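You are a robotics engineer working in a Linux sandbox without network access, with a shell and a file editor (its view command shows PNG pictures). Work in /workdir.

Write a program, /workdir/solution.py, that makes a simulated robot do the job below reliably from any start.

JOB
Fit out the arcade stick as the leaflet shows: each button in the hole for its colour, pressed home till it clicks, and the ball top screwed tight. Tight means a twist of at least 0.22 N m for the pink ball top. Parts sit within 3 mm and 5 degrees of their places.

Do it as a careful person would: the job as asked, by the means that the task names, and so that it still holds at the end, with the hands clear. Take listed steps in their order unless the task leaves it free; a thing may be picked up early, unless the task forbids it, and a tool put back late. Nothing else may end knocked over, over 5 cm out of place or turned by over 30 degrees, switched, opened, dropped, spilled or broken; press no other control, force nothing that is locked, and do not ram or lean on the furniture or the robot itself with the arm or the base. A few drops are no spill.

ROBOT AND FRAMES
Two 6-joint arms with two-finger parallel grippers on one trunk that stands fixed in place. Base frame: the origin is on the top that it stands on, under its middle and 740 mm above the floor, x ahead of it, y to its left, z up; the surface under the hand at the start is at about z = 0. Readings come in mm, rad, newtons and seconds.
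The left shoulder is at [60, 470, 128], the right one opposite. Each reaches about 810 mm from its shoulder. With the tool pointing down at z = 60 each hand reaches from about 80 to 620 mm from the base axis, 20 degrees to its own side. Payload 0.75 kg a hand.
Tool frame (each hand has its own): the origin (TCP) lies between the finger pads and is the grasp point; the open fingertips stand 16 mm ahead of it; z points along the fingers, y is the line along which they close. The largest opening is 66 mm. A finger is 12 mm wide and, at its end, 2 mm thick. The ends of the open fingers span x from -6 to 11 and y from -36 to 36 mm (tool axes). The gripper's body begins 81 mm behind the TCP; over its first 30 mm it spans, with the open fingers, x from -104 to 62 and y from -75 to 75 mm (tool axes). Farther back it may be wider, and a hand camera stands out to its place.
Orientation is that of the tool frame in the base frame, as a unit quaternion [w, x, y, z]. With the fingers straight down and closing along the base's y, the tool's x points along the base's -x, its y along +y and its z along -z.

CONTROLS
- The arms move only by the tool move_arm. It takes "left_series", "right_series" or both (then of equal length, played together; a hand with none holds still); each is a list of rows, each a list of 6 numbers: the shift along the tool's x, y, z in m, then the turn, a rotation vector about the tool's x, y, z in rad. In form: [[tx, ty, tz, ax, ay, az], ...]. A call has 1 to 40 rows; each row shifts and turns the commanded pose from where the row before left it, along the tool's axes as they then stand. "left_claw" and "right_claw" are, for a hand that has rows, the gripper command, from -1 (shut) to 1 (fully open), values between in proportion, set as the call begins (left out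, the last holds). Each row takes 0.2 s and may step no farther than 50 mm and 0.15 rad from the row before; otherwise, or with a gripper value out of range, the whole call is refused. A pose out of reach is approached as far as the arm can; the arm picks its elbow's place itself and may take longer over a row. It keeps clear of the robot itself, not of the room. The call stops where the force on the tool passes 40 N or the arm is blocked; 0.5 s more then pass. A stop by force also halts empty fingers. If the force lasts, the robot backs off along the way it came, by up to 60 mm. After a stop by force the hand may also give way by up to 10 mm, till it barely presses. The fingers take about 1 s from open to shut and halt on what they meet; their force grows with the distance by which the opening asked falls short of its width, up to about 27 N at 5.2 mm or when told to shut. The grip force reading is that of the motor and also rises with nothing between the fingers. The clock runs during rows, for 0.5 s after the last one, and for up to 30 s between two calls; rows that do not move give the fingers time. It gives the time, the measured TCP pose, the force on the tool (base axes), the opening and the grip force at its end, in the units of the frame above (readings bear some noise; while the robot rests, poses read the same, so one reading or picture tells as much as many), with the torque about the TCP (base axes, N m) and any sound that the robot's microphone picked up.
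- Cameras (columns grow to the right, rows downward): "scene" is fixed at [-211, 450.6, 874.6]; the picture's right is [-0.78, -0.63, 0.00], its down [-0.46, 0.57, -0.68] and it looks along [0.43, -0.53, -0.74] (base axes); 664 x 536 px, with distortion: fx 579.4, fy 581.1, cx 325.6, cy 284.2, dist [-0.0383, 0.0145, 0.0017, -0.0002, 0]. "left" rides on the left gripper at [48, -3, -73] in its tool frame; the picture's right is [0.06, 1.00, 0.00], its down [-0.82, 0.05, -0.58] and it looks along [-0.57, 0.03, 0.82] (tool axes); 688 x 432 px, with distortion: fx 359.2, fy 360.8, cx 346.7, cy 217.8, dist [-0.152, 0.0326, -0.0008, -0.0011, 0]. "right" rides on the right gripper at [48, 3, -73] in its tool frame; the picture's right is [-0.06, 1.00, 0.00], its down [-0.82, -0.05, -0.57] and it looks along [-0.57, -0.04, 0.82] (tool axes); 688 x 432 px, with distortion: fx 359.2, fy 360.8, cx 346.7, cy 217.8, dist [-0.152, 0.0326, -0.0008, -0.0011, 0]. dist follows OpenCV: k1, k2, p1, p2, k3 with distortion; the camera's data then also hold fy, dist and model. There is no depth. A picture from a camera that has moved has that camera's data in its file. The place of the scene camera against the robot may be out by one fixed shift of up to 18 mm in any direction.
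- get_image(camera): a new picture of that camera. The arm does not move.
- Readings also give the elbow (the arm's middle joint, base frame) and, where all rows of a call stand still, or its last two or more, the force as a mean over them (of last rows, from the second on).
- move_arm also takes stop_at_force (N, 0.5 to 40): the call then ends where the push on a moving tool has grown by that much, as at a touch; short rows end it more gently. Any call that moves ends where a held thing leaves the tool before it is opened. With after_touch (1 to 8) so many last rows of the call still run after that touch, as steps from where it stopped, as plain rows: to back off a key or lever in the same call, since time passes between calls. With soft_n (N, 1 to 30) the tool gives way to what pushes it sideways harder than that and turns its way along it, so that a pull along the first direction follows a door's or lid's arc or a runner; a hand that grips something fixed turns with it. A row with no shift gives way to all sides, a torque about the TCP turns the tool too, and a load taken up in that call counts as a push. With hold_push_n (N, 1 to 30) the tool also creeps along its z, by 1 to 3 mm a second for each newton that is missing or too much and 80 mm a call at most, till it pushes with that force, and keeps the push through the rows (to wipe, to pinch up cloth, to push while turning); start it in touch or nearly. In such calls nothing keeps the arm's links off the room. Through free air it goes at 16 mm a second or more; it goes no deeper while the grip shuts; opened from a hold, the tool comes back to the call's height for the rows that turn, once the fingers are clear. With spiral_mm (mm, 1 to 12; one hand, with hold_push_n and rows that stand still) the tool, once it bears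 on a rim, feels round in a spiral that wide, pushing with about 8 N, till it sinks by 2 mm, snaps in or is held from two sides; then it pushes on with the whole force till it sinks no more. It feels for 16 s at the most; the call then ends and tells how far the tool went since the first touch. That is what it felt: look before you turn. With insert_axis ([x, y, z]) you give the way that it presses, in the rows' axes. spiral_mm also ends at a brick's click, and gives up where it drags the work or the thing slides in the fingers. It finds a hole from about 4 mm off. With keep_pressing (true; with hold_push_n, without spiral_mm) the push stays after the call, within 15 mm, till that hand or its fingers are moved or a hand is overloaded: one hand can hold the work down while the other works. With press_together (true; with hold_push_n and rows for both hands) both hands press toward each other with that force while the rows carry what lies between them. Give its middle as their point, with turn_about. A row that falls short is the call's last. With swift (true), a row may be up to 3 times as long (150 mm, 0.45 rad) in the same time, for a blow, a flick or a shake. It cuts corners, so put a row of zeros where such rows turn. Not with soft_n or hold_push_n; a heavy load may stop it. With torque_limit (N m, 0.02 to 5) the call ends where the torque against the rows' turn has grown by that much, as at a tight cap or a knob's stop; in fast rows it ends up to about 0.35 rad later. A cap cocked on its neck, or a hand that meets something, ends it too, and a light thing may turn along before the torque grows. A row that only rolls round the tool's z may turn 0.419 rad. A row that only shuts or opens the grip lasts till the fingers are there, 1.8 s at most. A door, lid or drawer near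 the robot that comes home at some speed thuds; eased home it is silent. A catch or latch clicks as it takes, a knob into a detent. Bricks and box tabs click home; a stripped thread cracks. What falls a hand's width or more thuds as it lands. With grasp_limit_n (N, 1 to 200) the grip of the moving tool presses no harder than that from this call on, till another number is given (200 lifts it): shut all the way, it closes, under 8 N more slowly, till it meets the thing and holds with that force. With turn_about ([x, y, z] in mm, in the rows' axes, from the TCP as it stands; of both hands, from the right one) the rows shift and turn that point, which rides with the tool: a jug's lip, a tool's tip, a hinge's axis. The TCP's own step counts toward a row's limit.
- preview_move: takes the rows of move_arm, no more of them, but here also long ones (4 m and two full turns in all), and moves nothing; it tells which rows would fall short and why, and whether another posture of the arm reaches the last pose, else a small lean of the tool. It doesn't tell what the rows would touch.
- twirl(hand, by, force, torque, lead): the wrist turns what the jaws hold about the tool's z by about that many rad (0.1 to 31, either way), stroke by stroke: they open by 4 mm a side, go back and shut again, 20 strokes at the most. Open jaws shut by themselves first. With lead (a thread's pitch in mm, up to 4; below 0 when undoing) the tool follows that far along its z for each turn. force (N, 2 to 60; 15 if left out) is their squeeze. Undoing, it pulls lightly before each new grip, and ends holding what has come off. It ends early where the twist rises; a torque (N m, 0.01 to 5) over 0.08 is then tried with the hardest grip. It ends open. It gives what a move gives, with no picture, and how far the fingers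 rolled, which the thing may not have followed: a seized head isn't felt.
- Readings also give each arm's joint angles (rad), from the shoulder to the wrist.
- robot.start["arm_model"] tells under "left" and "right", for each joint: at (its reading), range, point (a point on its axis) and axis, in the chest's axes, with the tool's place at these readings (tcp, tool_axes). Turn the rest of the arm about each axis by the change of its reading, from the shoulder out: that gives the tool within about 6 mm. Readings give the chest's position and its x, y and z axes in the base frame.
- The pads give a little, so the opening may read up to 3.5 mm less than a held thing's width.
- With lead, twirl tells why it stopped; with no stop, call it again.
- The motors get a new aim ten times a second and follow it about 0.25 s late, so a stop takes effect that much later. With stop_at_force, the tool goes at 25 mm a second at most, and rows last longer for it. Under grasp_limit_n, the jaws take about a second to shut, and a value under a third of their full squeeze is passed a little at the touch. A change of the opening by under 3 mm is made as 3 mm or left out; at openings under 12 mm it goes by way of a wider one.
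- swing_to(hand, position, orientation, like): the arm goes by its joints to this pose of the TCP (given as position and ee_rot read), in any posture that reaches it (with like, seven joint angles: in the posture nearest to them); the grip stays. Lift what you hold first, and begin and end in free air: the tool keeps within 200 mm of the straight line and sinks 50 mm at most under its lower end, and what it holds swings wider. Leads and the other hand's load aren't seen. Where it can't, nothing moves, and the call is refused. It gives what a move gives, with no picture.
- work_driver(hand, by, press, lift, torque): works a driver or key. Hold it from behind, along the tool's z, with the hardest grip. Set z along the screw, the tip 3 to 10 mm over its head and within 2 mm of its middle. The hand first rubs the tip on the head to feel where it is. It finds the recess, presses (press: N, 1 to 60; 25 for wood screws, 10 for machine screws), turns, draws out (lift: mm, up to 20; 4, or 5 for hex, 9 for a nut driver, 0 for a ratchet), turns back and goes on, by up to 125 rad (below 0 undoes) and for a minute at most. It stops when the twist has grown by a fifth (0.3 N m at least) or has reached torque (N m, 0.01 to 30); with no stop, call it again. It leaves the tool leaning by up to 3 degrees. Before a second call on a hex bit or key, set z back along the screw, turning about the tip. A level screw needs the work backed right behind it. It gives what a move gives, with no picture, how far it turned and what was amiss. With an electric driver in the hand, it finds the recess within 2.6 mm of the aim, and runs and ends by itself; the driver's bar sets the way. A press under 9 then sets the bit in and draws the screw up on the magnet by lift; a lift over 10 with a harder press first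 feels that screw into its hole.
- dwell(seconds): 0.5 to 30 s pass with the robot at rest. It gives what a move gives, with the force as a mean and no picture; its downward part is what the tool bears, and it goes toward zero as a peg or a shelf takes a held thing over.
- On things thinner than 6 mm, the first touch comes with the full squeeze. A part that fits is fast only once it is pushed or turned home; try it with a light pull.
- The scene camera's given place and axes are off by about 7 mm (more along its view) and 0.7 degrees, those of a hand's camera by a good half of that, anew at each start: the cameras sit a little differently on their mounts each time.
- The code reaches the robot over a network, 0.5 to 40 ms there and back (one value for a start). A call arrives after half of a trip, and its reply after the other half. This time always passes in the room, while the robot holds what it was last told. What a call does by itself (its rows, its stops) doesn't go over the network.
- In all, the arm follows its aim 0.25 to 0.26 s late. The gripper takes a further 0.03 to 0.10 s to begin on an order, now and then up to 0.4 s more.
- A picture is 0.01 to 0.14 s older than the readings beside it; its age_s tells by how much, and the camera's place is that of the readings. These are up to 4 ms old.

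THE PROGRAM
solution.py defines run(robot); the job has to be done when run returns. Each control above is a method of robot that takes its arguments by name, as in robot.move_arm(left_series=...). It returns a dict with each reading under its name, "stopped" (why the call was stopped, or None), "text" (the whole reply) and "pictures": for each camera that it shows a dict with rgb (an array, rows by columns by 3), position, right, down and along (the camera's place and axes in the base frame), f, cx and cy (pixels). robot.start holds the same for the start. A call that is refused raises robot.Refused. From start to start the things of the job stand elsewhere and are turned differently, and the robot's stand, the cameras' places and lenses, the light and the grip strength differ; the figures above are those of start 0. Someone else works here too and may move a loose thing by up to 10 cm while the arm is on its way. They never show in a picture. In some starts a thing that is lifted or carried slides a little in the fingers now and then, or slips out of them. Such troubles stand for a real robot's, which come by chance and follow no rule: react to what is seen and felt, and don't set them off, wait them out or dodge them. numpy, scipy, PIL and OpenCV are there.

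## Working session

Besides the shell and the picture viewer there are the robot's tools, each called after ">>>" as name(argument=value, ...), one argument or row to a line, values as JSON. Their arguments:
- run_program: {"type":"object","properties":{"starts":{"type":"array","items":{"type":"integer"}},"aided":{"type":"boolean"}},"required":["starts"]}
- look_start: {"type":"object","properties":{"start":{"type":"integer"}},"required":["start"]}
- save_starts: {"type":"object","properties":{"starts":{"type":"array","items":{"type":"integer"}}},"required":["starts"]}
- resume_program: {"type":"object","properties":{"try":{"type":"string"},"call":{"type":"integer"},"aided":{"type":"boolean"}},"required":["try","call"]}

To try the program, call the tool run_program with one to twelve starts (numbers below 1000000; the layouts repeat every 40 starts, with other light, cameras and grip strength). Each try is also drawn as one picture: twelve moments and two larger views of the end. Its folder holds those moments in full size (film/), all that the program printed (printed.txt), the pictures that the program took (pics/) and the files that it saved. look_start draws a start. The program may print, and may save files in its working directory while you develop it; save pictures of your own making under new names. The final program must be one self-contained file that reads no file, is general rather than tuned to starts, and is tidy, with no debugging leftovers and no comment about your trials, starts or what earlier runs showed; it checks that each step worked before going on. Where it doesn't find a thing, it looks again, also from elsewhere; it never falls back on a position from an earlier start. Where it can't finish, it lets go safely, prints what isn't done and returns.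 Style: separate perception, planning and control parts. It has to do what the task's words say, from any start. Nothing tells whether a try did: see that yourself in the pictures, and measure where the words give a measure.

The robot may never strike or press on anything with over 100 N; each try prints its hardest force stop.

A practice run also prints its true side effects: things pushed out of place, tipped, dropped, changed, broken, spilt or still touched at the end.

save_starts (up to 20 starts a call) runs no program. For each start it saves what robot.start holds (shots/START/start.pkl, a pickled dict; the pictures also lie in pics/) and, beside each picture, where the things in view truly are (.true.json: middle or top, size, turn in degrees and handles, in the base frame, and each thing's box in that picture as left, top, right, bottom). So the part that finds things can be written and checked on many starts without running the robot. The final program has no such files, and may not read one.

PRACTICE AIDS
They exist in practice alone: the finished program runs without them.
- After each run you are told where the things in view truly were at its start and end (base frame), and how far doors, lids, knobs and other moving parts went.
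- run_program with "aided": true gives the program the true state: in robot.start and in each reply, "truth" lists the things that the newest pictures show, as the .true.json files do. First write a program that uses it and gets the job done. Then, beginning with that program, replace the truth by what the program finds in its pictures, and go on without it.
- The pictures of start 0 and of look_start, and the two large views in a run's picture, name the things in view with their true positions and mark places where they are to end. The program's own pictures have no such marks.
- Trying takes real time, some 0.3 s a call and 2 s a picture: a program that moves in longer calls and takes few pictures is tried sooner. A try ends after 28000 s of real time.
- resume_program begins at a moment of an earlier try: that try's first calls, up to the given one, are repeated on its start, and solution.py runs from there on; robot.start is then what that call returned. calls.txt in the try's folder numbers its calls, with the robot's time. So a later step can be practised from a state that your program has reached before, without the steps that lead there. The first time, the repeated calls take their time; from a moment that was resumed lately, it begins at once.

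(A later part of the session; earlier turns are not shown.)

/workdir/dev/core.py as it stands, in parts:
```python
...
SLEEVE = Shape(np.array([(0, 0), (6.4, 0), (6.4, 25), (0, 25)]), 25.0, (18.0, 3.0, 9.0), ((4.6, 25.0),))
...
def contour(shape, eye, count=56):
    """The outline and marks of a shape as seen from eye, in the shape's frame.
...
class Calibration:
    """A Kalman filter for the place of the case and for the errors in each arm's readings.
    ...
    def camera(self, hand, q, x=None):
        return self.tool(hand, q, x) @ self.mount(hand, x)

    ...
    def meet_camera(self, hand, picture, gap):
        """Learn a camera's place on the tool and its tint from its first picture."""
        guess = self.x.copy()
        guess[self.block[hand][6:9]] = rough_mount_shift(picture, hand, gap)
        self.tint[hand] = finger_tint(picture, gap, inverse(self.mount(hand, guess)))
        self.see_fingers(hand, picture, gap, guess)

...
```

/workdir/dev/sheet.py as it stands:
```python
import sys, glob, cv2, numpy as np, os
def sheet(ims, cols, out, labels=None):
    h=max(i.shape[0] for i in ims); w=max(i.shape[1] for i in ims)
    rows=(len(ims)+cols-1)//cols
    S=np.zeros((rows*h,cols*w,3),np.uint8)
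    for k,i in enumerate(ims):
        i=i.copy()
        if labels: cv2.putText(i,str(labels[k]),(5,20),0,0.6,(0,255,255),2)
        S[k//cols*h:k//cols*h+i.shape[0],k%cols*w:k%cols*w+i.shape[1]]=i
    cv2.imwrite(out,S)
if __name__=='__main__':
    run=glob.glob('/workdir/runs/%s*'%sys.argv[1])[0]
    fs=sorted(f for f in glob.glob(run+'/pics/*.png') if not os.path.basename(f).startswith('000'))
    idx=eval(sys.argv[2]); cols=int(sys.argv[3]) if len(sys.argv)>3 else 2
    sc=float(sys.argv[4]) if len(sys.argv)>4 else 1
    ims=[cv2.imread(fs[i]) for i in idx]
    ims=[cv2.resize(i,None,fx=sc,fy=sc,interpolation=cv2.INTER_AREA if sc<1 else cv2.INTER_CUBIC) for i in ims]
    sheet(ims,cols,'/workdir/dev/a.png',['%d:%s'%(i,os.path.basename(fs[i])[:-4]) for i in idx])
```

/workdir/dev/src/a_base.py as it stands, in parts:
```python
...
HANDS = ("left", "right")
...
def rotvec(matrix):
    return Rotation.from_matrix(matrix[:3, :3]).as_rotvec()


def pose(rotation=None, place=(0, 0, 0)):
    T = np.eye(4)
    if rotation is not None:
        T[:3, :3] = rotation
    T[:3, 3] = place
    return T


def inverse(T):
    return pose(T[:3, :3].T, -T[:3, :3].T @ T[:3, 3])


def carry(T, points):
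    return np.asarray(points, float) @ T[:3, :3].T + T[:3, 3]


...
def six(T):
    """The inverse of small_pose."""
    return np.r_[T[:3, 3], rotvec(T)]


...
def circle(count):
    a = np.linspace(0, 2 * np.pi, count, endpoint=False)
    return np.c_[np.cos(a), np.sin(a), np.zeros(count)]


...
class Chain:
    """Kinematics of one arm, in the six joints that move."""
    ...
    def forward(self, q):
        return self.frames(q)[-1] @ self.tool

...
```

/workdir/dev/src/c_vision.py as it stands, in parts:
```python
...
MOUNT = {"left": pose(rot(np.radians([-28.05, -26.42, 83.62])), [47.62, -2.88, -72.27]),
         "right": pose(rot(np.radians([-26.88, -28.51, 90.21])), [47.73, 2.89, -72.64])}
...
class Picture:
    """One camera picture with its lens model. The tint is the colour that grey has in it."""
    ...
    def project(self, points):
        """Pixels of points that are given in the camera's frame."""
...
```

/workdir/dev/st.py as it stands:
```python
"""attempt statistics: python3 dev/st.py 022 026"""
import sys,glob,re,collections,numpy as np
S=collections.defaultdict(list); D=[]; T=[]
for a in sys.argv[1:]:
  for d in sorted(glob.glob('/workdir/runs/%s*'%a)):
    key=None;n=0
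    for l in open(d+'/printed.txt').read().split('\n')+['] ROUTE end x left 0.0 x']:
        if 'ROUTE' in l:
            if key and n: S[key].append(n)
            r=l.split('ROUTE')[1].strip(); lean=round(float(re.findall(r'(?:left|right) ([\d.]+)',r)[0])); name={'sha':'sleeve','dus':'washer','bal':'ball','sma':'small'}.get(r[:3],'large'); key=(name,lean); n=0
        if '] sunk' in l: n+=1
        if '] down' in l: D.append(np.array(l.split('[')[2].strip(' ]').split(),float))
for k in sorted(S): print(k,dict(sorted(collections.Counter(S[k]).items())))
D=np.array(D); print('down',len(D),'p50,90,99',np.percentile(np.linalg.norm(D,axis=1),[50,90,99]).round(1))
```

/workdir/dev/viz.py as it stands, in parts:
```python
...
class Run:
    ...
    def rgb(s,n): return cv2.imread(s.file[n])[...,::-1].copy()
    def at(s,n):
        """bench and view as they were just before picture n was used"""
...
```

```bash
cd /workdir; python3 - <<'E'
import sys,json; sys.path.insert(0,'/workdir/dev')
from viz import *
def rp(r,h):
    w,x,y,z=r[h+'_ee_rot']; return pose(Rotation.from_quat([x,y,z,w]).as_matrix(),r[h+'_position'])
for run in ['029_start%d'%k for k in range(140,152)]:
    R=Run(run); out=[]
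    for h in HANDS:
        ds=[]
        for n,v in R.views.items():
            if v['hand']!=h: continue
            r=R.calls[n-2][2]
            if h+'_position' not in r: continue
            ds.append((inverse(rp(r,h))@R.chains[h].forward(v['q'])@MOUNT[h])[:3,3]-MOUNT[h][:3,3])
        ds=np.array(ds); b,_=R.at(max(R.views))
        out.append('%s given-MOUNT %s sd %s first %s true-MOUNT %s'%(h[0],np.median(ds,0),ds.std(0),ds[0],b.calibration.x[b.calibration.block[h][6:9]]))
    print(run[-3:],out[0]);print('   ',out[1])
print(R.calls[1][2]); 
import pickle
for s in (0,1,2,3,4,5):
    st=pickle.load(open('shots/%d/start.pkl'%s,'rb'))
    print(s,[six(inverse(MOUNT[h])@inverse(rp(st,h))@Picture(st['pictures'][h]).read_pose)*[1,1,1,57,57,57] for h in HANDS])
E
```

```text
140 l given-MOUNT [-0.21 -0.14 -0.07] sd [0.15 0.32 0.18] first [-0.16  0.27 -0.07] true-MOUNT [-0.36  1.82  0.34]
    r given-MOUNT [-0.32 -0.31 -0.01] sd [0.33 0.25 0.17] first [-0.54 -0.31 -0.01] true-MOUNT [ 1.63 -5.2  -0.79]
141 l given-MOUNT [ 0.14 -0.36 -0.07] sd [0.27 0.15 0.15] first [-0.08 -0.31 -0.13] true-MOUNT [-2.62  2.18 -1.02]
    r given-MOUNT [-2.89 -0.71  4.24] sd [0.28 0.19 0.16] first [-2.82 -0.83  4.06] true-MOUNT [ 8.49  0.81 -6.13]
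142 l given-MOUNT [ 0.06  0.3  -0.01] sd [0.24 0.23 0.14] first [-0.3   0.26  0.06] true-MOUNT [ 1.67  2.78 -3.87]
    r given-MOUNT [-0.48 -0.04  0.02] sd [0.39 0.31 0.16] first [-0.53  0.13  0.03] true-MOUNT [-1.71 -0.34  0.84]
143 l given-MOUNT [0.68 0.02 0.12] sd [0.5  0.3  0.18] first [ 0.4   0.02 -0.07] true-MOUNT [ 0.88  1.41 -1.18]
    r given-MOUNT [0.6  0.22 0.13] sd [0.17 0.26 0.17] first [0.54 0.19 0.33] true-MOUNT [-7.16  2.09  8.19]
144 l given-MOUNT [ 0.35 -0.38 -0.01] sd [0.22 0.17 0.13] first [ 0.02 -0.34  0.03] true-MOUNT [ 2.99 -0.61 -6.18]
    r given-MOUNT [ 0.41 -0.33 -0.01] sd [0.36 0.28 0.17] first [ 0.2  -0.25  0.02] true-MOUNT [-0.46 -2.72 -2.64]
145 l given-MOUNT [ 0.35 -0.41 -0.02] sd [0.29 0.19 0.17] first [ 0.47 -0.59 -0.12] true-MOUNT [-0.28  1.44  1.09]
    r given-MOUNT [ 0.44 -0.43  0.04] sd [0.3  0.37 0.18] first [ 0.67 -0.44 -0.2 ] true-MOUNT [ 2.23 -0.43 -2.13]
146 l given-MOUNT [ 0.51 -0.16 -0.08] sd [0.21 0.27 0.18] first [ 0.43 -0.35 -0.06] true-MOUNT [ 3.15 -3.22 -5.07]
    r given-MOUNT [ 0.45 -0.13 -0.09] sd [0.3  0.23 0.16] first [ 0.37 -0.25 -0.24] true-MOUNT [-2.74 -1.64  1.75]
147 l given-MOUNT [ 0.59  0.12 -0.14] sd [0.19 0.21 0.18] first [ 0.73  0.39 -0.18] true-MOUNT [ 1.43 -0.99 -5.47]
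    r given-MOUNT [2.38 0.48 1.46] sd [0.26 0.29 0.16] first [2.24 0.63 1.6 ] true-MOUNT [-5.45 -1.67 -0.88]
148 l given-MOUNT [0.06 0.51 0.08] sd [0.28 0.2  0.16] first [ 0.06  0.5  -0.02] true-MOUNT [-0.27  2.82 -1.03]
    r given-MOUNT [-0.41  0.2   0.1 ] sd [0.37 0.42 0.17] first [-0.87  0.06  0.23] true-MOUNT [0.07 2.54 4.3 ]
149 l given-MOUNT [ 0.42  0.43 -0.17] sd [0.28 0.17 0.19] first [ 0.49  0.29 -0.08] true-MOUNT [-1.62  4.35  4.53]
    r given-MOUNT [-0.19  0.39 -0.06] sd [0.27 0.4  0.13] first [-0.24  0.53 -0.13] true-MOUNT [ 4.5  -2.54  0.21]
150 l given-MOUNT [ 0.61  0.42 -0.06] sd [0.29 0.16 0.17] first [0.43 0.33 0.15] true-MOUNT [ 4.92  0.92 -8.6 ]
    r given-MOUNT [-0.12  0.56  0.05] sd [0.29 0.43 0.19] first [-0.39  0.75  0.2 ] true-MOUNT [-2.66 -1.2   4.25]
151 l given-MOUNT [ 0.18  0.16 -0.17] sd [0.31 0.27 0.13] first [ 0.25  0.18 -0.43] true-MOUNT [ 2.38  2.25 -3.62]
    r given-MOUNT [ 0.18  0.34 -0.12] sd [0.19 0.21 0.15] first [-0.25  0.5  -0.35] true-MOUNT [ 2.15 -1.65 -0.06]
{'stopped': None, 'text': 'taken', 'taken': ''}
0 [array([-0.09,  0.46,  0.01,  0.03,  0.02,  0.01]), array([ 0.6 , -0.17, -0.09, -0.02, -0.05, -0.06])]
1 [array([ 0.37,  0.26, -0.26, -0.05, -0.05,  0.02]), array([-0.22, -0.12, -0.68, -0.12,  0.04,  0.09])]
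2 [array([-0.57,  0.34, -0.19,  0.05,  0.  , -0.01]), array([ 0.17,  0.28,  0.21,  0.07, -0.1 ,  0.01])]
3 [array([-0.4 ,  0.48,  0.4 ,  0.  ,  0.01,  0.06]), array([ 0.47,  0.06,  0.04,  0.01, -0.16,  0.05])]
4 [array([-0.3 ,  0.46, -0.12, -0.01, -0.07,  0.03]), array([ 0.23,  0.19,  0.14, -0.11, -0.01, -0.03])]
5 [array([ 0.46, -0.29, -0.4 , -0.  , -0.01,  0.04]), array([-0.34,  0.02, -0.09,  0.03, -0.01,  0.04])]
```

>>> save_starts(
  starts=[140,141,142,143,144,145,146,147,148,149,150,151,152,153,154,155,156,157,158,159],
)

```text
shots/140: start.pkl, pics/000_scene.true.json, pics/000_right.true.json, pics/000_left.true.json
shots/141: start.pkl, pics/000_scene.true.json, pics/000_right.true.json, pics/000_left.true.json
shots/142: start.pkl, pics/000_scene.true.json, pics/000_right.true.json, pics/000_left.true.json
shots/143: start.pkl, pics/000_scene.true.json, pics/000_right.true.json, pics/000_left.true.json
shots/144: start.pkl, pics/000_scene.true.json, pics/000_right.true.json, pics/000_left.true.json
shots/145: start.pkl, pics/000_scene.true.json, pics/000_right.true.json, pics/000_left.true.json
shots/146: start.pkl, pics/000_scene.true.json, pics/000_right.true.json, pics/000_left.true.json
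shots/147: start.pkl, pics/000_scene.true.json, pics/000_right.true.json, pics/000_left.true.json
shots/148: start.pkl, pics/000_scene.true.json, pics/000_right.true.json, pics/000_left.true.json
shots/149: start.pkl, pics/000_scene.true.json, pics/000_right.true.json, pics/000_left.true.json
shots/150: start.pkl, pics/000_scene.true.json, pics/000_right.true.json, pics/000_left.true.json
shots/151: start.pkl, pics/000_scene.true.json, pics/000_right.true.json, pics/000_left.true.json
shots/152: start.pkl, pics/000_scene.true.json, pics/000_right.true.json, pics/000_left.true.json
shots/153: start.pkl, pics/000_scene.true.json, pics/000_right.true.json, pics/000_left.true.json
shots/154: start.pkl, pics/000_scene.true.json, pics/000_right.true.json, pics/000_left.true.json
shots/155: start.pkl, pics/000_scene.true.json, pics/000_right.true.json, pics/000_left.true.json
shots/156: start.pkl, pics/000_scene.true.json, pics/000_right.true.json, pics/000_left.true.json
shots/157: start.pkl, pics/000_scene.true.json, pics/000_right.true.json, pics/000_left.true.json
shots/158: start.pkl, pics/000_scene.true.json, pics/000_right.true.json, pics/000_left.true.json
shots/159: start.pkl, pics/000_scene.true.json, pics/000_right.true.json, pics/000_left.true.json
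```

```bash
cd /workdir; python3 - <<'E'
import sys,json,os; sys.path.insert(0,'/workdir/dev')
from viz import *
def rp(r,h):
    w,x,y,z=r[h+'_ee_rot']; return pose(Rotation.from_quat([x,y,z,w]).as_matrix(),r[h+'_position'])
for s in sorted(map(int,os.listdir('shots'))):
    st=pickle.load(open('shots/%d/start.pkl'%s,'rb')); o=[]
    for h in HANDS:
        c=Chain(st['arm_model'][h],np.round(st['chest position'])); F=c.forward(np.array(st[h+'_joint angles'])[c.used])
        g=(inverse(rp(st,h))@Picture(st['pictures'][h]).read_pose)
        d=np.r_[g[:3,3]-MOUNT[h][:3,3],rotvec(g[:3,:3]@MOUNT[h][:3,:3].T)*57.3]
        cal=Calibration({k:c for k in HANDS}); p=Picture(st['pictures'][h]); cal.meet_camera(h,p,66.0)
        if np.abs(d).max()>1 or s in (140,143): print(s,h,'given',d,'fk',(inverse(rp(st,h))@F)[:3,3],'true',cal.x[cal.block[h][6:9]],cal.last, p.focal,p.centre)
print(len(os.listdir('shots')))
E
```

```text
140 left given [-0.08 -0.38 -0.37  0.11 -0.02  0.12] fk [-0.02  0.18  0.35] true [-0.31  1.83  0.28] (78, 82) [359.2 360.8] [346.7 217.8]
140 right given [-0.39  0.42  0.01  0.08 -0.05  0.07] fk [ 0.16  0.01 -0.26] true [ 1.69 -4.87 -0.84] (81, 83) [359.2 360.8] [346.7 217.8]
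141 right given [-3.36 -0.38  4.31  0.03  0.03 -0.04] fk [ 0.35 -0.14  0.01] true [ 8.37  1.21 -5.91] (80, 87) [359.2 360.8] [346.7 217.8]
143 left given [ 0.25  0.73  0.05 -0.02  0.03  0.  ] fk [-0.22 -0.07 -0.47] true [ 0.96  1.27 -0.94] (77, 84) [359.2 360.8] [346.7 217.8]
143 right given [ 0.55 -0.14  0.12 -0.03  0.08  0.07] fk [-0.01  0.03  0.04] true [-7.16  1.94  8.31] (64, 74) [359.2 360.8] [346.7 217.8]
147 right given [ 2.44 -0.03  1.33 -0.06  0.08  0.04] fk [-0.11 -0.08 -0.04] true [-5.45 -1.48 -0.88] (76, 83) [359.2 360.8] [346.7 217.8]
60
```

```bash
cd /workdir; grep -n -E "Trouble|<<|ROUTE|case \[|SLIPPED" runs/029_start140/printed.txt | grep -v snap | cut -c1-170 | head -50; python3 dev/sm.py 029 | grep -v -E "^\[.*(tighten)" | awk '/^== /{p=($2!="029_start140" && $2!="029_start141" && $2!="029_start147")} p' | cut -c1-190
```

```text
1:[2 4s] case [ 261.59 -135.73   -2.92] (0.2561311721801758, True, np.float64(3.657112317053066)) (162, 162)
6:[12 27s] case [ 266.74 -134.92   -3.01] (0.5168525576591492, True, np.float64(3.287856073429819)) (480, 482)
11:[20 46s] ROUTE small white button 0 left 0.0 [147.65 -75.17  54.  ]
17:[31 69s] ROUTE small white button 0 right 0.0 None
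30:[56 111s] ROUTE small orange button 1 right 10.0 None
45:[83 162s] ROUTE small white button 2 left 0.0 [177.45 -69.83  54.  ]
52:[93 183s] ROUTE small white button 2 right 0.0 None
66:[118 229s] ROUTE red button 3 right 0.0 None
77:[138 266s] ROUTE yellow button 4 right 0.0 None
78:Trouble: the yellow button is not where it was
79:[140 272s] ROUTE yellow button 4 right 0.0 None
90:[160 310s] ROUTE green button 5 right 0.0 None
101:[180 345s] ROUTE blue button 6 right 0.0 None
113:[202 388s] ROUTE yellow button 7 right 0.0 None
127:[226 430s] ROUTE blue button 8 right 0.0 None
139:[247 468s] ROUTE red button 9 right 0.0 None
151:[268 505s] ROUTE green button 10 right 0.0 None
163:[289 543s] ROUTE shaft sleeve None right 0.0 None
164:[290 552s]    << stops so far: 1, the hardest at 44 N | stopped in row 39 (right hand): the force on the tool passed its limit at 44 N (the readings are from after th
165:Trouble: the right arm was stopped: stopped in row 39 (right hand): the force on the tool passed its limit at 44 N (the readings are from after the stop); the command
166:[290 552s] ROUTE shaft sleeve None right 0.0 None
167:[291 556s]    << stops so far: 2, the hardest at 50 N | stopped in row 14 (right hand): the force on the tool passed its limit at 50 N (the readings are from after th
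168:Trouble: the right arm was stopped: stopped in row 14 (right hand): the force on the tool passed its limit at 50 N (the readings are from after the stop); the command
169:[291 556s] ROUTE shaft sleeve None right 0.0 None
170:[292 560s]    << stops so far: 3, the hardest at 50 N | stopped in row 15 (right hand): the force on the tool passed its limit at 50 N (the readings are from after th
171:Trouble: the right arm was stopped: stopped in row 15 (right hand): the force on the tool passed its limit at 50 N (the readings are from after the stop); the command
172:[292 560s] ROUTE shaft sleeve None right 0.0 None
173:[293 565s]    << stops so far: 4, the hardest at 50 N | stopped in row 15 (right hand): the force on the tool passed its limit at 50 N (the readings are from after th
174:Trouble: the right arm was stopped: stopped in row 15 (right hand): the force on the tool passed its limit at 50 N (the readings are from after the stop); the command
175:[293 565s] ROUTE shaft sleeve None right 0.0 None
176:[294 569s]    << stops so far: 5, the hardest at 50 N | stopped in row 15 (right hand): the force on the tool passed its limit at 46 N (the readings are from after th
177:Trouble: the right arm was stopped: stopped in row 15 (right hand): the force on the tool passed its limit at 46 N (the readings are from after the stop); the command
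178:[294 569s] ROUTE shaft sleeve None right 0.0 None
179:[295 573s]    << stops so far: 6, the hardest at 51 N | stopped in row 15 (right hand): the force on the tool passed its limit at 51 N (the readings are from after th
180:Trouble: the right arm was stopped: stopped in row 15 (right hand): the force on the tool passed its limit at 51 N (the readings are from after the stop); the command
181:[295 573s] ROUTE shaft sleeve None right 0.0 None
182:[296 577s]    << stops so far: 7, the hardest at 53 N | stopped in row 15 (right hand): the force on the tool passed its limit at 53 N (the readings are from after th
183:Trouble: the right arm was stopped: stopped in row 15 (right hand): the force on the tool passed its limit at 53 N (the readings are from after the stop); the command
184:[296 577s] ROUTE shaft sleeve None right 0.0 None
185:Trouble: the shaft sleeve is not where it was
186:[298 581s] ROUTE shaft sleeve None right 20.0 None
194:[314 614s] ROUTE dust washer None left 10.0 [327.11 -59.19  54.  ]
201:[326 641s] ROUTE dust washer None right 0.0 None
211:[350 684s] ROUTE ball top None left 10.0 [327.76 -59.54  54.  ]
217:[361 707s] ROUTE ball top None right 0.0 None
237:Trouble: the ball top does not go in
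240:[411 798s] ROUTE ball top None right 0.0 None
282:[490 925s]    << stops so far: 7, the hardest at 53 N | stopped in row 12 (right hand): the torque grew by the amount asked; the commanded pose is now the measured on
== 029_start142
[83 161s] sunk [-0.69 0.49 -0.06] tilt 0.3 in hand [ 7.03 -0.08 31.54] [-10.05 0.21] q 0.95 (90, 91) [ 1.1 -10.5 3. ] <small white button 2 lef>
[274 508s] sunk [ 0.18 0.16 -1.95] tilt 0.8 in hand [ 8.88 -0.08 25.25] [-21. 0.29] q 0.97 (64, 65) [ 6.1 -12.4 1.5] <shaft sleeve None left 2>
[308 572s] SURPRISE [ 0. 0.01 -0.02 0.01 -0. ] 1.5828738025298077 <ball top None left 0.0 [>
Done 
== 029_start143
Done 
== 029_start144
[82 155s] SURPRISE [-0. 0.02 -0.02] 1.723721082049869 <small white button 2 lef>
[84 159s] hover red button [ 247.9 -385.6 4.7] q0.80 moved [ 29.7 -29.37 0.06] <red button 3 right 0.0 N>
[280 521s] carried in hand [ 2.75 0.06 12.52] [-6.56 5.03] q 0.81 gap 36.8 <dust washer None left 10>
[292 540s] sunk [-1.04 -1.64 -0.68] tilt 0.9 in hand [ 2.93 0.14 12.5 ] [-10.68 0.9 ] q 0.84 (196, 198) [-0.1 9.1 1.6] <dust washer None left 10>
[298 552s] sunk [ 0.13 0.86 -1.91] tilt 1.0 in hand [ 3.05 0.11 12.49] [-10.5 1.09] q 0.85 (188, 190) [ 2.5 -9.1 -1.6] <dust washer None left 10>
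Done 
== 029_start145
[58 120s] carried in hand [ 4.89 -0.25 26.73] [-18.5 0.79] q 0.97 gap 25.5 <small orange button 1 ri>
[341 629s] sunk [ 0. -0.17 -1.65] tilt 0.6 in hand [ 3.36 0.03 15.14] [-19.82 0.34] q 0.98 (95, 97) [ 0.4 -0.7 -1.3] <dust washer None left 20>
Done 
== 029_start146
[62 129s] carried in hand [ 5.53 0.76 24.94] [-18.39 -1.29] q 0.97 gap 24.8 <small orange button 1 ri>
Done 
== 029_start148
[166 315s] fitted blue button q 0.94 colour 1.00 (([ 0.44, 1.08, 12.83]), (8.1)) <blue button 6 right 0.0 >
Done 
== 029_start149
[263 492s] carried in hand [ 6.81 0.08 29.76] [-23.57 -0.66] q 0.74 gap 12.0 <shaft sleeve None left 2>
Trouble: the dust washer is not where it was 
Done 
== 029_start150
[62 128s] carried in hand [ 8.45 -0.05 28.23] [-18.01 0.1 ] q 0.92 gap 25.9 <small orange button 1 ri>
[304 564s] carried in hand [ 8.81 0.07 24.15] [-19.38 -0.21] q 0.78 gap 11.6 <shaft sleeve None left 2>
[310 574s] sunk [-0.91 -0.64 -1.37] tilt 0.5 in hand [ 9. 0.06 24.15] [-19.59 -0.22] q 0.96 (166, 168) [ 3.6 -7.3 0.9] <shaft sleeve None left 2>
[312 578s] sunk [-2.12 0.09 -1.32] tilt 1.2 in hand [ 9.11 0.08 24.16] [-19.66 -0.2 ] q 0.99 (159, 160) [ 2.7 -8.2 2. ] <shaft sleeve None left 2>
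[326 599s] sunk [ 0.87 -0.85 -1.43] tilt 0.6 in hand [ 9.29 0.05 24.13] [-19.7 -0.25] q 0.94 (170, 172) [ 5.4 -12. 0.3] <shaft sleeve None left 2>
[331 608s] sunk [ 0.14 0.32 -2.16] tilt 0.6 in hand [ 9.47 0.04 24.12] [-19.77 -0.13] q 1.00 (167, 169) [ 6.1 -10. 1.6] <shaft sleeve None left 2>
[363 662s] sunk [-0.51 -2.09 -1.77] tilt 0.7 in hand [ 2.72 0.05 13.66] [-9.46 -0.28] q 0.94 (137, 140) [ 5.3 -9.6 1.8] <dust washer None left 10>
[370 674s] sunk [-1.78 0.46 -1.42] tilt 0.4 in hand [ 2.78 0.07 13.64] [-9.52 -0.13] q 0.94 (138, 140) [ 3.9 -6.9 0.1] <dust washer None left 10>
Done 
== 029_start151
Done 
```

```bash
cd /workdir; grep -n -E "sleeve" runs/029_start140/printed.txt | head -8 | sed -E 's/(yellow|blue|red|green) button \[[^]]*\] q[0-9.]+,? ?//g' | cut -c1-300;  sed -n 184,193p runs/029_start140/printed.txt | cut -c1-200; python3 - <<'E'
import sys; sys.path.insert(0,'/workdir/dev')
from viz import *
R=Run('029_start140')
prev=None
for n,v in R.views.items():
    s=[T[:3,3].round(0).tolist() for k,T in v['loose'] if k=='shaft sleeve']
    if s!=prev: print(n,s); prev=s
for n in range(289,299): print(n,R.calls[n-1][0],R.calls[n-1][2].get('right_position'),R.calls[n-1][2].get('right_contact_force'))
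E
```

```text
5:[10 21s] survey right [ 190.  -352.5  210. ] [shaft sleeve [ 141.5 -238.3    2.7] q0.81]
43:[81 159s] survey left [170.  70. 210.] [shaft sleeve [333.   85.6   0.4] q1.00, dust washer [331.6 160.   16.6] q1.00]
44:[83 162s] survey left [300.  70. 210.] [shaft sleeve [331.6  84.2   2.1] q1.00, dust washer [332.6 158.7  17.3] q1.00, ball top [334.4 234.2   4.4] q1.00, small white button [234.7 234.9   7.1] q0.89]
163:[289 543s] ROUTE shaft sleeve None right 0.0 None
166:[290 552s] ROUTE shaft sleeve None right 0.0 None
169:[291 556s] ROUTE shaft sleeve None right 0.0 None
172:[292 560s] ROUTE shaft sleeve None right 0.0 None
175:[293 565s] ROUTE shaft sleeve None right 0.0 None
[296 577s] ROUTE shaft sleeve None right 0.0 None
Trouble: the shaft sleeve is not where it was
[298 581s] ROUTE shaft sleeve None right 20.0 None
[300 590s] hover shaft sleeve [331.4  85.3   4.5] q0.99 moved [-0.16  1.12  2.44]
[301 592s] down [-0.1  -1.06 -0.12]
[302 594s] gripped 11.8
[304 598s] carried in hand [ 8.42  0.04 24.8 ] [-18.68  -0.02] q 0.97 gap 11.8
[308 604s] line up [-0.64  0.6  -1.53] tilt 0.2 in hand [ 8.37  0.07 24.89] [-18.77  -0.05] q 1.00 (116, 116)
[310 609s] sunk [-0.86 -0.12 -6.31] tilt 0.2 in hand [ 8.58  0.04 24.88] [-18.87  -0.07] q 0.99 (107, 107) [ 4.3  7.2 -0.4]
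[314 614s] fitted shaft sleeve q 0.75 colour 1.00 (array([-0.51, -0.  , -0.66]), np.float64(0.1))
2 []
12 [[142.0, -238.0, 3.0]]
27 [[142.0, -238.0, 3.0], [335.0, 82.0, 2.0]]
63 [[142.0, -238.0, 3.0], [332.0, 85.0, 4.0]]
83 [[142.0, -238.0, 3.0], [333.0, 86.0, 0.0]]
85 [[142.0, -238.0, 3.0], [332.0, 84.0, 2.0]]
300 [[332.0, 84.0, 2.0]]
304 []
289 move_arm [164.0, -102.9, 95.7] [-0.1, 0.3, -4.0]
290 move_arm [140.4, -239.2, 71.4] [-0.3, -2.0, 4.7]
291 move_arm [139.7, -235.7, 71.2] [-1.2, -2.0, 4.8]
292 move_arm [139.5, -236.1, 71.4] [-1.1, -2.2, 3.5]
293 move_arm [139.8, -235.7, 71.3] [-1.5, -2.2, 4.2]
294 move_arm [140.0, -236.1, 71.3] [-0.9, -2.0, 4.7]
295 move_arm [139.6, -235.7, 71.3] [-0.6, -1.4, 3.6]
296 move_arm [140.6, -237.0, 71.4] [0.4, -1.4, 1.9]
297 move_arm [138.5, -236.7, 61.6] [-0.1, -0.7, 4.4]
298 get_image None None
```

```bash
cd /workdir; python3 - <<'E'
import sys; sys.path.insert(0,'/workdir/dev')
from viz import *
R=Run('029_start140')
ims=[]
for n in (10,298):
    b,v=R.at(n); T=inverse(b.calibration.camera(v.hand,v.q))@pose(None,[141.5,-238.3,2.7])
    im=R.rgb(n)[...,::-1].copy()
    for p in v.picture.project(carry(T,contour(SLEEVE,inverse(T)[:3,3])[0])): cv2.circle(im,tuple(p.round().astype(int).tolist()),1,(0,255,255),-1)
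    ims.append(im)
sheet(ims,2,'/workdir/dev/a.png',['10','298'])
print(R.calls[289][2]['text'])
for n in range(290,298):
    r=R.calls[n-1][2]; print(np.array(r['right_joint angles']),r['right_ee_rot'])
E
ls runs/029_start140/film
```

```text
clock: 552.2
left_position: [273.6, 430.9, 236.6]
left_ee_rot: [-0.014, 0.009, 1.0, -0.008]
left_contact_force: [-0.2, 0.0, 0.2]
left_ft_torque: [0.03, 0.0, -0.02]
left_finger_gap: 41.1
left_grasp_force: 0.0
left_joint angles: [0.164, -0.452, 0.0, 1.981, 0.019, 1.639, 0.145]
left_elbow: [-15.9, 483.1, 423.9]
right_position: [140.4, -239.2, 71.4]
right_ee_rot: [0.0, 0.919, 0.395, 0.012]
right_contact_force: [-0.3, -2.0, 4.7]
right_ft_torque: [0.18, -0.06, -0.02]
right_finger_gap: 28.5
right_grasp_force: 0.0
right_joint angles: [1.25, -0.234, 0.0, 2.377, -0.021, 0.981, -2.691]
right_elbow: [56.0, -481.0, 434.2]
right joints allow a turn about the tool's z of: [5.76, -0.349]
chest position: [0.1, 0.1, 127.8]
chest axes: [[1.0, 0.0, 0.0], [0.0, 1.0, 0.0], [0.0, 0.0, 1.0]]
stops so far: 1, the hardest at 44 N
stopped in row 39 (right hand): the force on the tool passed its limit at 44 N (the readings are from after the stop); the commanded pose is now the measured one
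[ 1.25 -0.23  0.    2.38 -0.02  0.98 -2.69] [0.0, 0.919, 0.395, 0.012]
[ 1.26 -0.24  0.    2.38 -0.02  0.96 -2.68] [-0.009, 0.919, 0.393, 0.018]
[ 1.26 -0.23  0.    2.38 -0.02  0.97 -2.67] [-0.005, 0.921, 0.388, 0.017]
[ 1.26 -0.23  0.    2.38 -0.02  0.96 -2.68] [-0.006, 0.919, 0.393, 0.018]
[ 1.25 -0.23  0.    2.37 -0.02  0.97 -2.68] [-0.005, 0.919, 0.393, 0.016]
[ 1.26 -0.23  0.    2.38 -0.02  0.96 -2.68] [-0.006, 0.92, 0.391, 0.017]
[ 1.25 -0.23  0.    2.38 -0.02  0.97 -2.69] [-0.006, 0.92, 0.392, 0.016]
[ 1.26 -0.21  0.    2.39 -0.02  0.93 -2.67] [-0.002, 0.921, 0.39, 0.015]
00_0s.png
01_43s.png
02_75s.png
03_117s.png
04_179s.png
05_251s.png
06_316s.png
07_439s.png
08_604s.png
09_786s.png
10_872s.png
11_958s.png
```

View /workdir/dev/a.png

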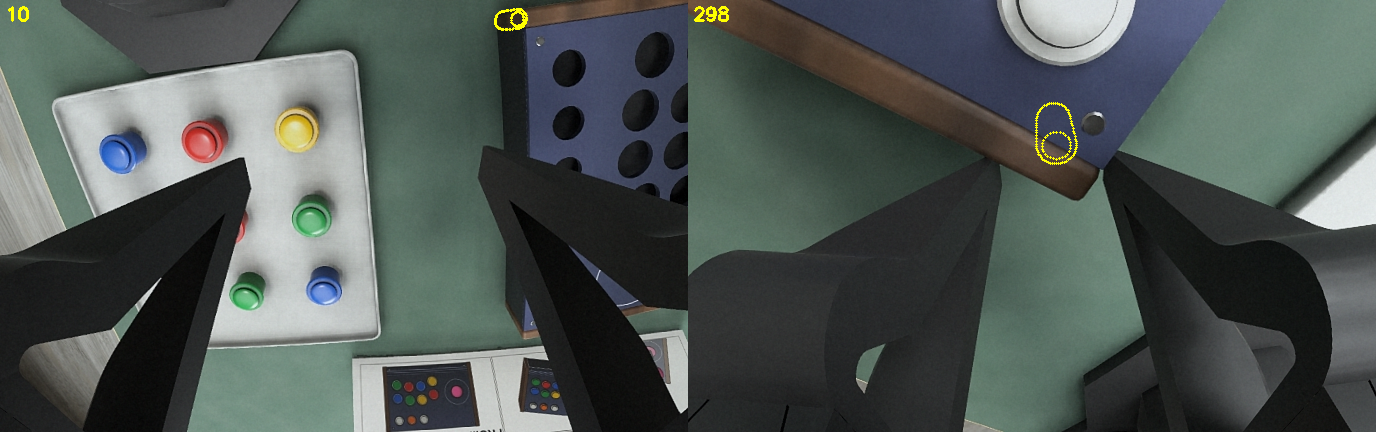

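```bash
cd /workdir; sed -n 211,250p runs/029_start140/printed.txt | cut -c1-180; python3 dev/st.py 029
```

```text
[350 684s] ROUTE ball top None left 10.0 [327.76 -59.54  54.  ]
[352 688s] hover ball top [332.8 234.    5. ] q1.00 moved [-1.53 -0.14  0.59]
[353 691s] down [-0.27  1.27 -0.55]
[354 692s] gripped 33.3
[357 701s] carried in hand [ 3.74  0.12 21.82] [-9.91  0.03] q 0.98 gap 33.3
[359 704s] set down [-0.34  0.5  -0.18]
[361 707s] ROUTE ball top None right 0.0 None
[364 717s] hover ball top [328.5 -61.6  54. ] q1.00 moved [ 0.04 -1.35 -0.02]
[365 720s] down [ 0.18  1.28 -0.05]
[366 722s] gripped 33.3
[368 725s] carried in hand [ 0.21  0.06 22.29] [0.06 0.12] q 0.98 gap 33.3
[372 730s] line up [-1.55  0.12  0.52] tilt 0.2 in hand [ 0.23  0.06 22.29] [0.06 0.12] q 0.96 (127, 129)
[374 733s] line up [-0.92 -0.21  0.73] tilt 0.1 in hand [ 0.25  0.07 22.27] [0.06 0.12] q 0.87 (126, 128)
[376 737s] sunk [-5.56 -0.78 -1.1 ] tilt 0.7 in hand [-0.65  0.21 21.14] [0.06 0.12] q 0.96 (74, 80) [ 4.7  3.3 10.4]
[378 742s]   missed by [-0.01 -1.5  -0.94]
[380 744s] line up [-0.49  1.06  1.02] tilt 0.1 in hand [-0.49  0.19 20.68] [0.06 0.12] q 0.82 (129, 132)
[382 746s] line up [-0.9   0.1   0.48] tilt 0.1 in hand [-0.48  0.22 20.63] [0.06 0.12] q 0.84 (130, 133)
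[384 750s] sunk [-1.26 -0.79 -2.76] tilt 0.2 in hand [-0.43  0.15 20.54] [0.06 0.12] q 1.00 (71, 77) [2.2 3.  8.9]
[387 755s] line up [-0.5   0.56  0.08] tilt 0.2 in hand [-0.36  0.21 20.45] [0.06 0.12] q 0.80 (128, 131)
[389 759s] sunk [-1.23 -1.38 -0.74] tilt 0.8 in hand [-0.7   0.19 20.  ] [0.06 0.12] q 0.98 (71, 78) [2.5 2.4 6. ]
[392 764s] line up [-0.49  0.8  -0.49] tilt 0.1 in hand [-0.56  0.19 19.84] [0.06 0.12] q 0.91 (130, 132)
[394 768s] sunk [-0.92 -1.45 -0.36] tilt 0.7 in hand [-0.71  0.2  19.61] [0.06 0.12] q 1.00 (71, 78) [3.1 3.6 7. ]
[397 773s] line up [-0.02  0.18  0.7 ] tilt 0.4 in hand [-0.45  0.36 19.25] [0.05 0.12] q 0.86 (132, 134)
[399 777s] sunk [-0.79 -1.25  0.1 ] tilt 0.4 in hand [-0.69  0.22 19.15] [0.05 0.12] q 0.98 (71, 78) [ 2.2  4.1 11.6]
[402 782s] line up [-0.49 -0.23 -1.69] tilt 0.5 in hand [-0.6   0.24 19.01] [0.05 0.12] q 0.91 (131, 133)
[404 786s] sunk [-1.29 -2.15 -1.65] tilt 0.2 in hand [-0.69  0.18 19.06] [0.05 0.12] q 0.98 (72, 79) [-1.3 -0.1  4.6]
Trouble: the ball top does not go in
[407 792s] carried in hand [-0.74  0.21 19.06] [0.05 0.12] q 0.98 gap 31.8
[409 795s] set down [-0.23  0.15  0.49]
[411 798s] ROUTE ball top None right 0.0 None
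[413 799s] hover ball top [ 326.5 -185.4   53.5] q1.00 moved [ 2.56 -3.55 -0.54]
[414 802s] down [ 0.38  0.74 -0.88]
[415 803s] gripped 32.9
[417 806s] carried in hand [ 0.07  0.13 21.97] [0.06 0.04] q 0.93 gap 32.9
[421 812s] line up [-1.59  0.21  0.05] tilt 0.2 in hand [ 0.11  0.14 21.94] [0.06 0.04] q 0.98 (124, 127)
[422 814s]   missed by [ 1.64 -0.38  0.37]
[424 816s] line up [-1.21 -0.38  0.45] tilt 0.1 in hand [ 0.11  0.16 21.92] [0.06 0.04] q 0.87 (128, 130)
[426 818s] line up [-1.48  0.14 -0.15] tilt 0.2 in hand [ 0.11  0.14 21.94] [0.06 0.04] q 1.00 (125, 128)
[428 821s] line up [-0.    0.05 -0.32] tilt 0.1 in hand [ 0.13  0.12 21.92] [0.06 0.04] q 1.00 (127, 130)
[430 825s] sunk [-0.26  0.21 -3.95] tilt 0.5 in hand [ 0.12  0.08 21.98] [0.06 0.04] q 0.98 (71, 78) [ 1.9  1.9 15.4]
('ball', 0) {1: 9, 4: 1, 6: 1}
('ball', 10) {1: 1}
('large', 0) {1: 85, 2: 8, 3: 1, 4: 1, 5: 2}
('sleeve', 0) {1: 4}
('sleeve', 10) {1: 2}
('sleeve', 20) {1: 2, 2: 2, 5: 1}
('small', 0) {1: 18, 2: 1, 3: 2, 4: 1}
('small', 10) {1: 2, 2: 2}
('small', 20) {1: 12}
('washer', 0) {1: 4}
('washer', 10) {1: 1, 2: 1, 3: 2}
('washer', 20) {1: 2, 2: 1}
down 200 p50,90,99 [1.1 2.2 5.3]
```

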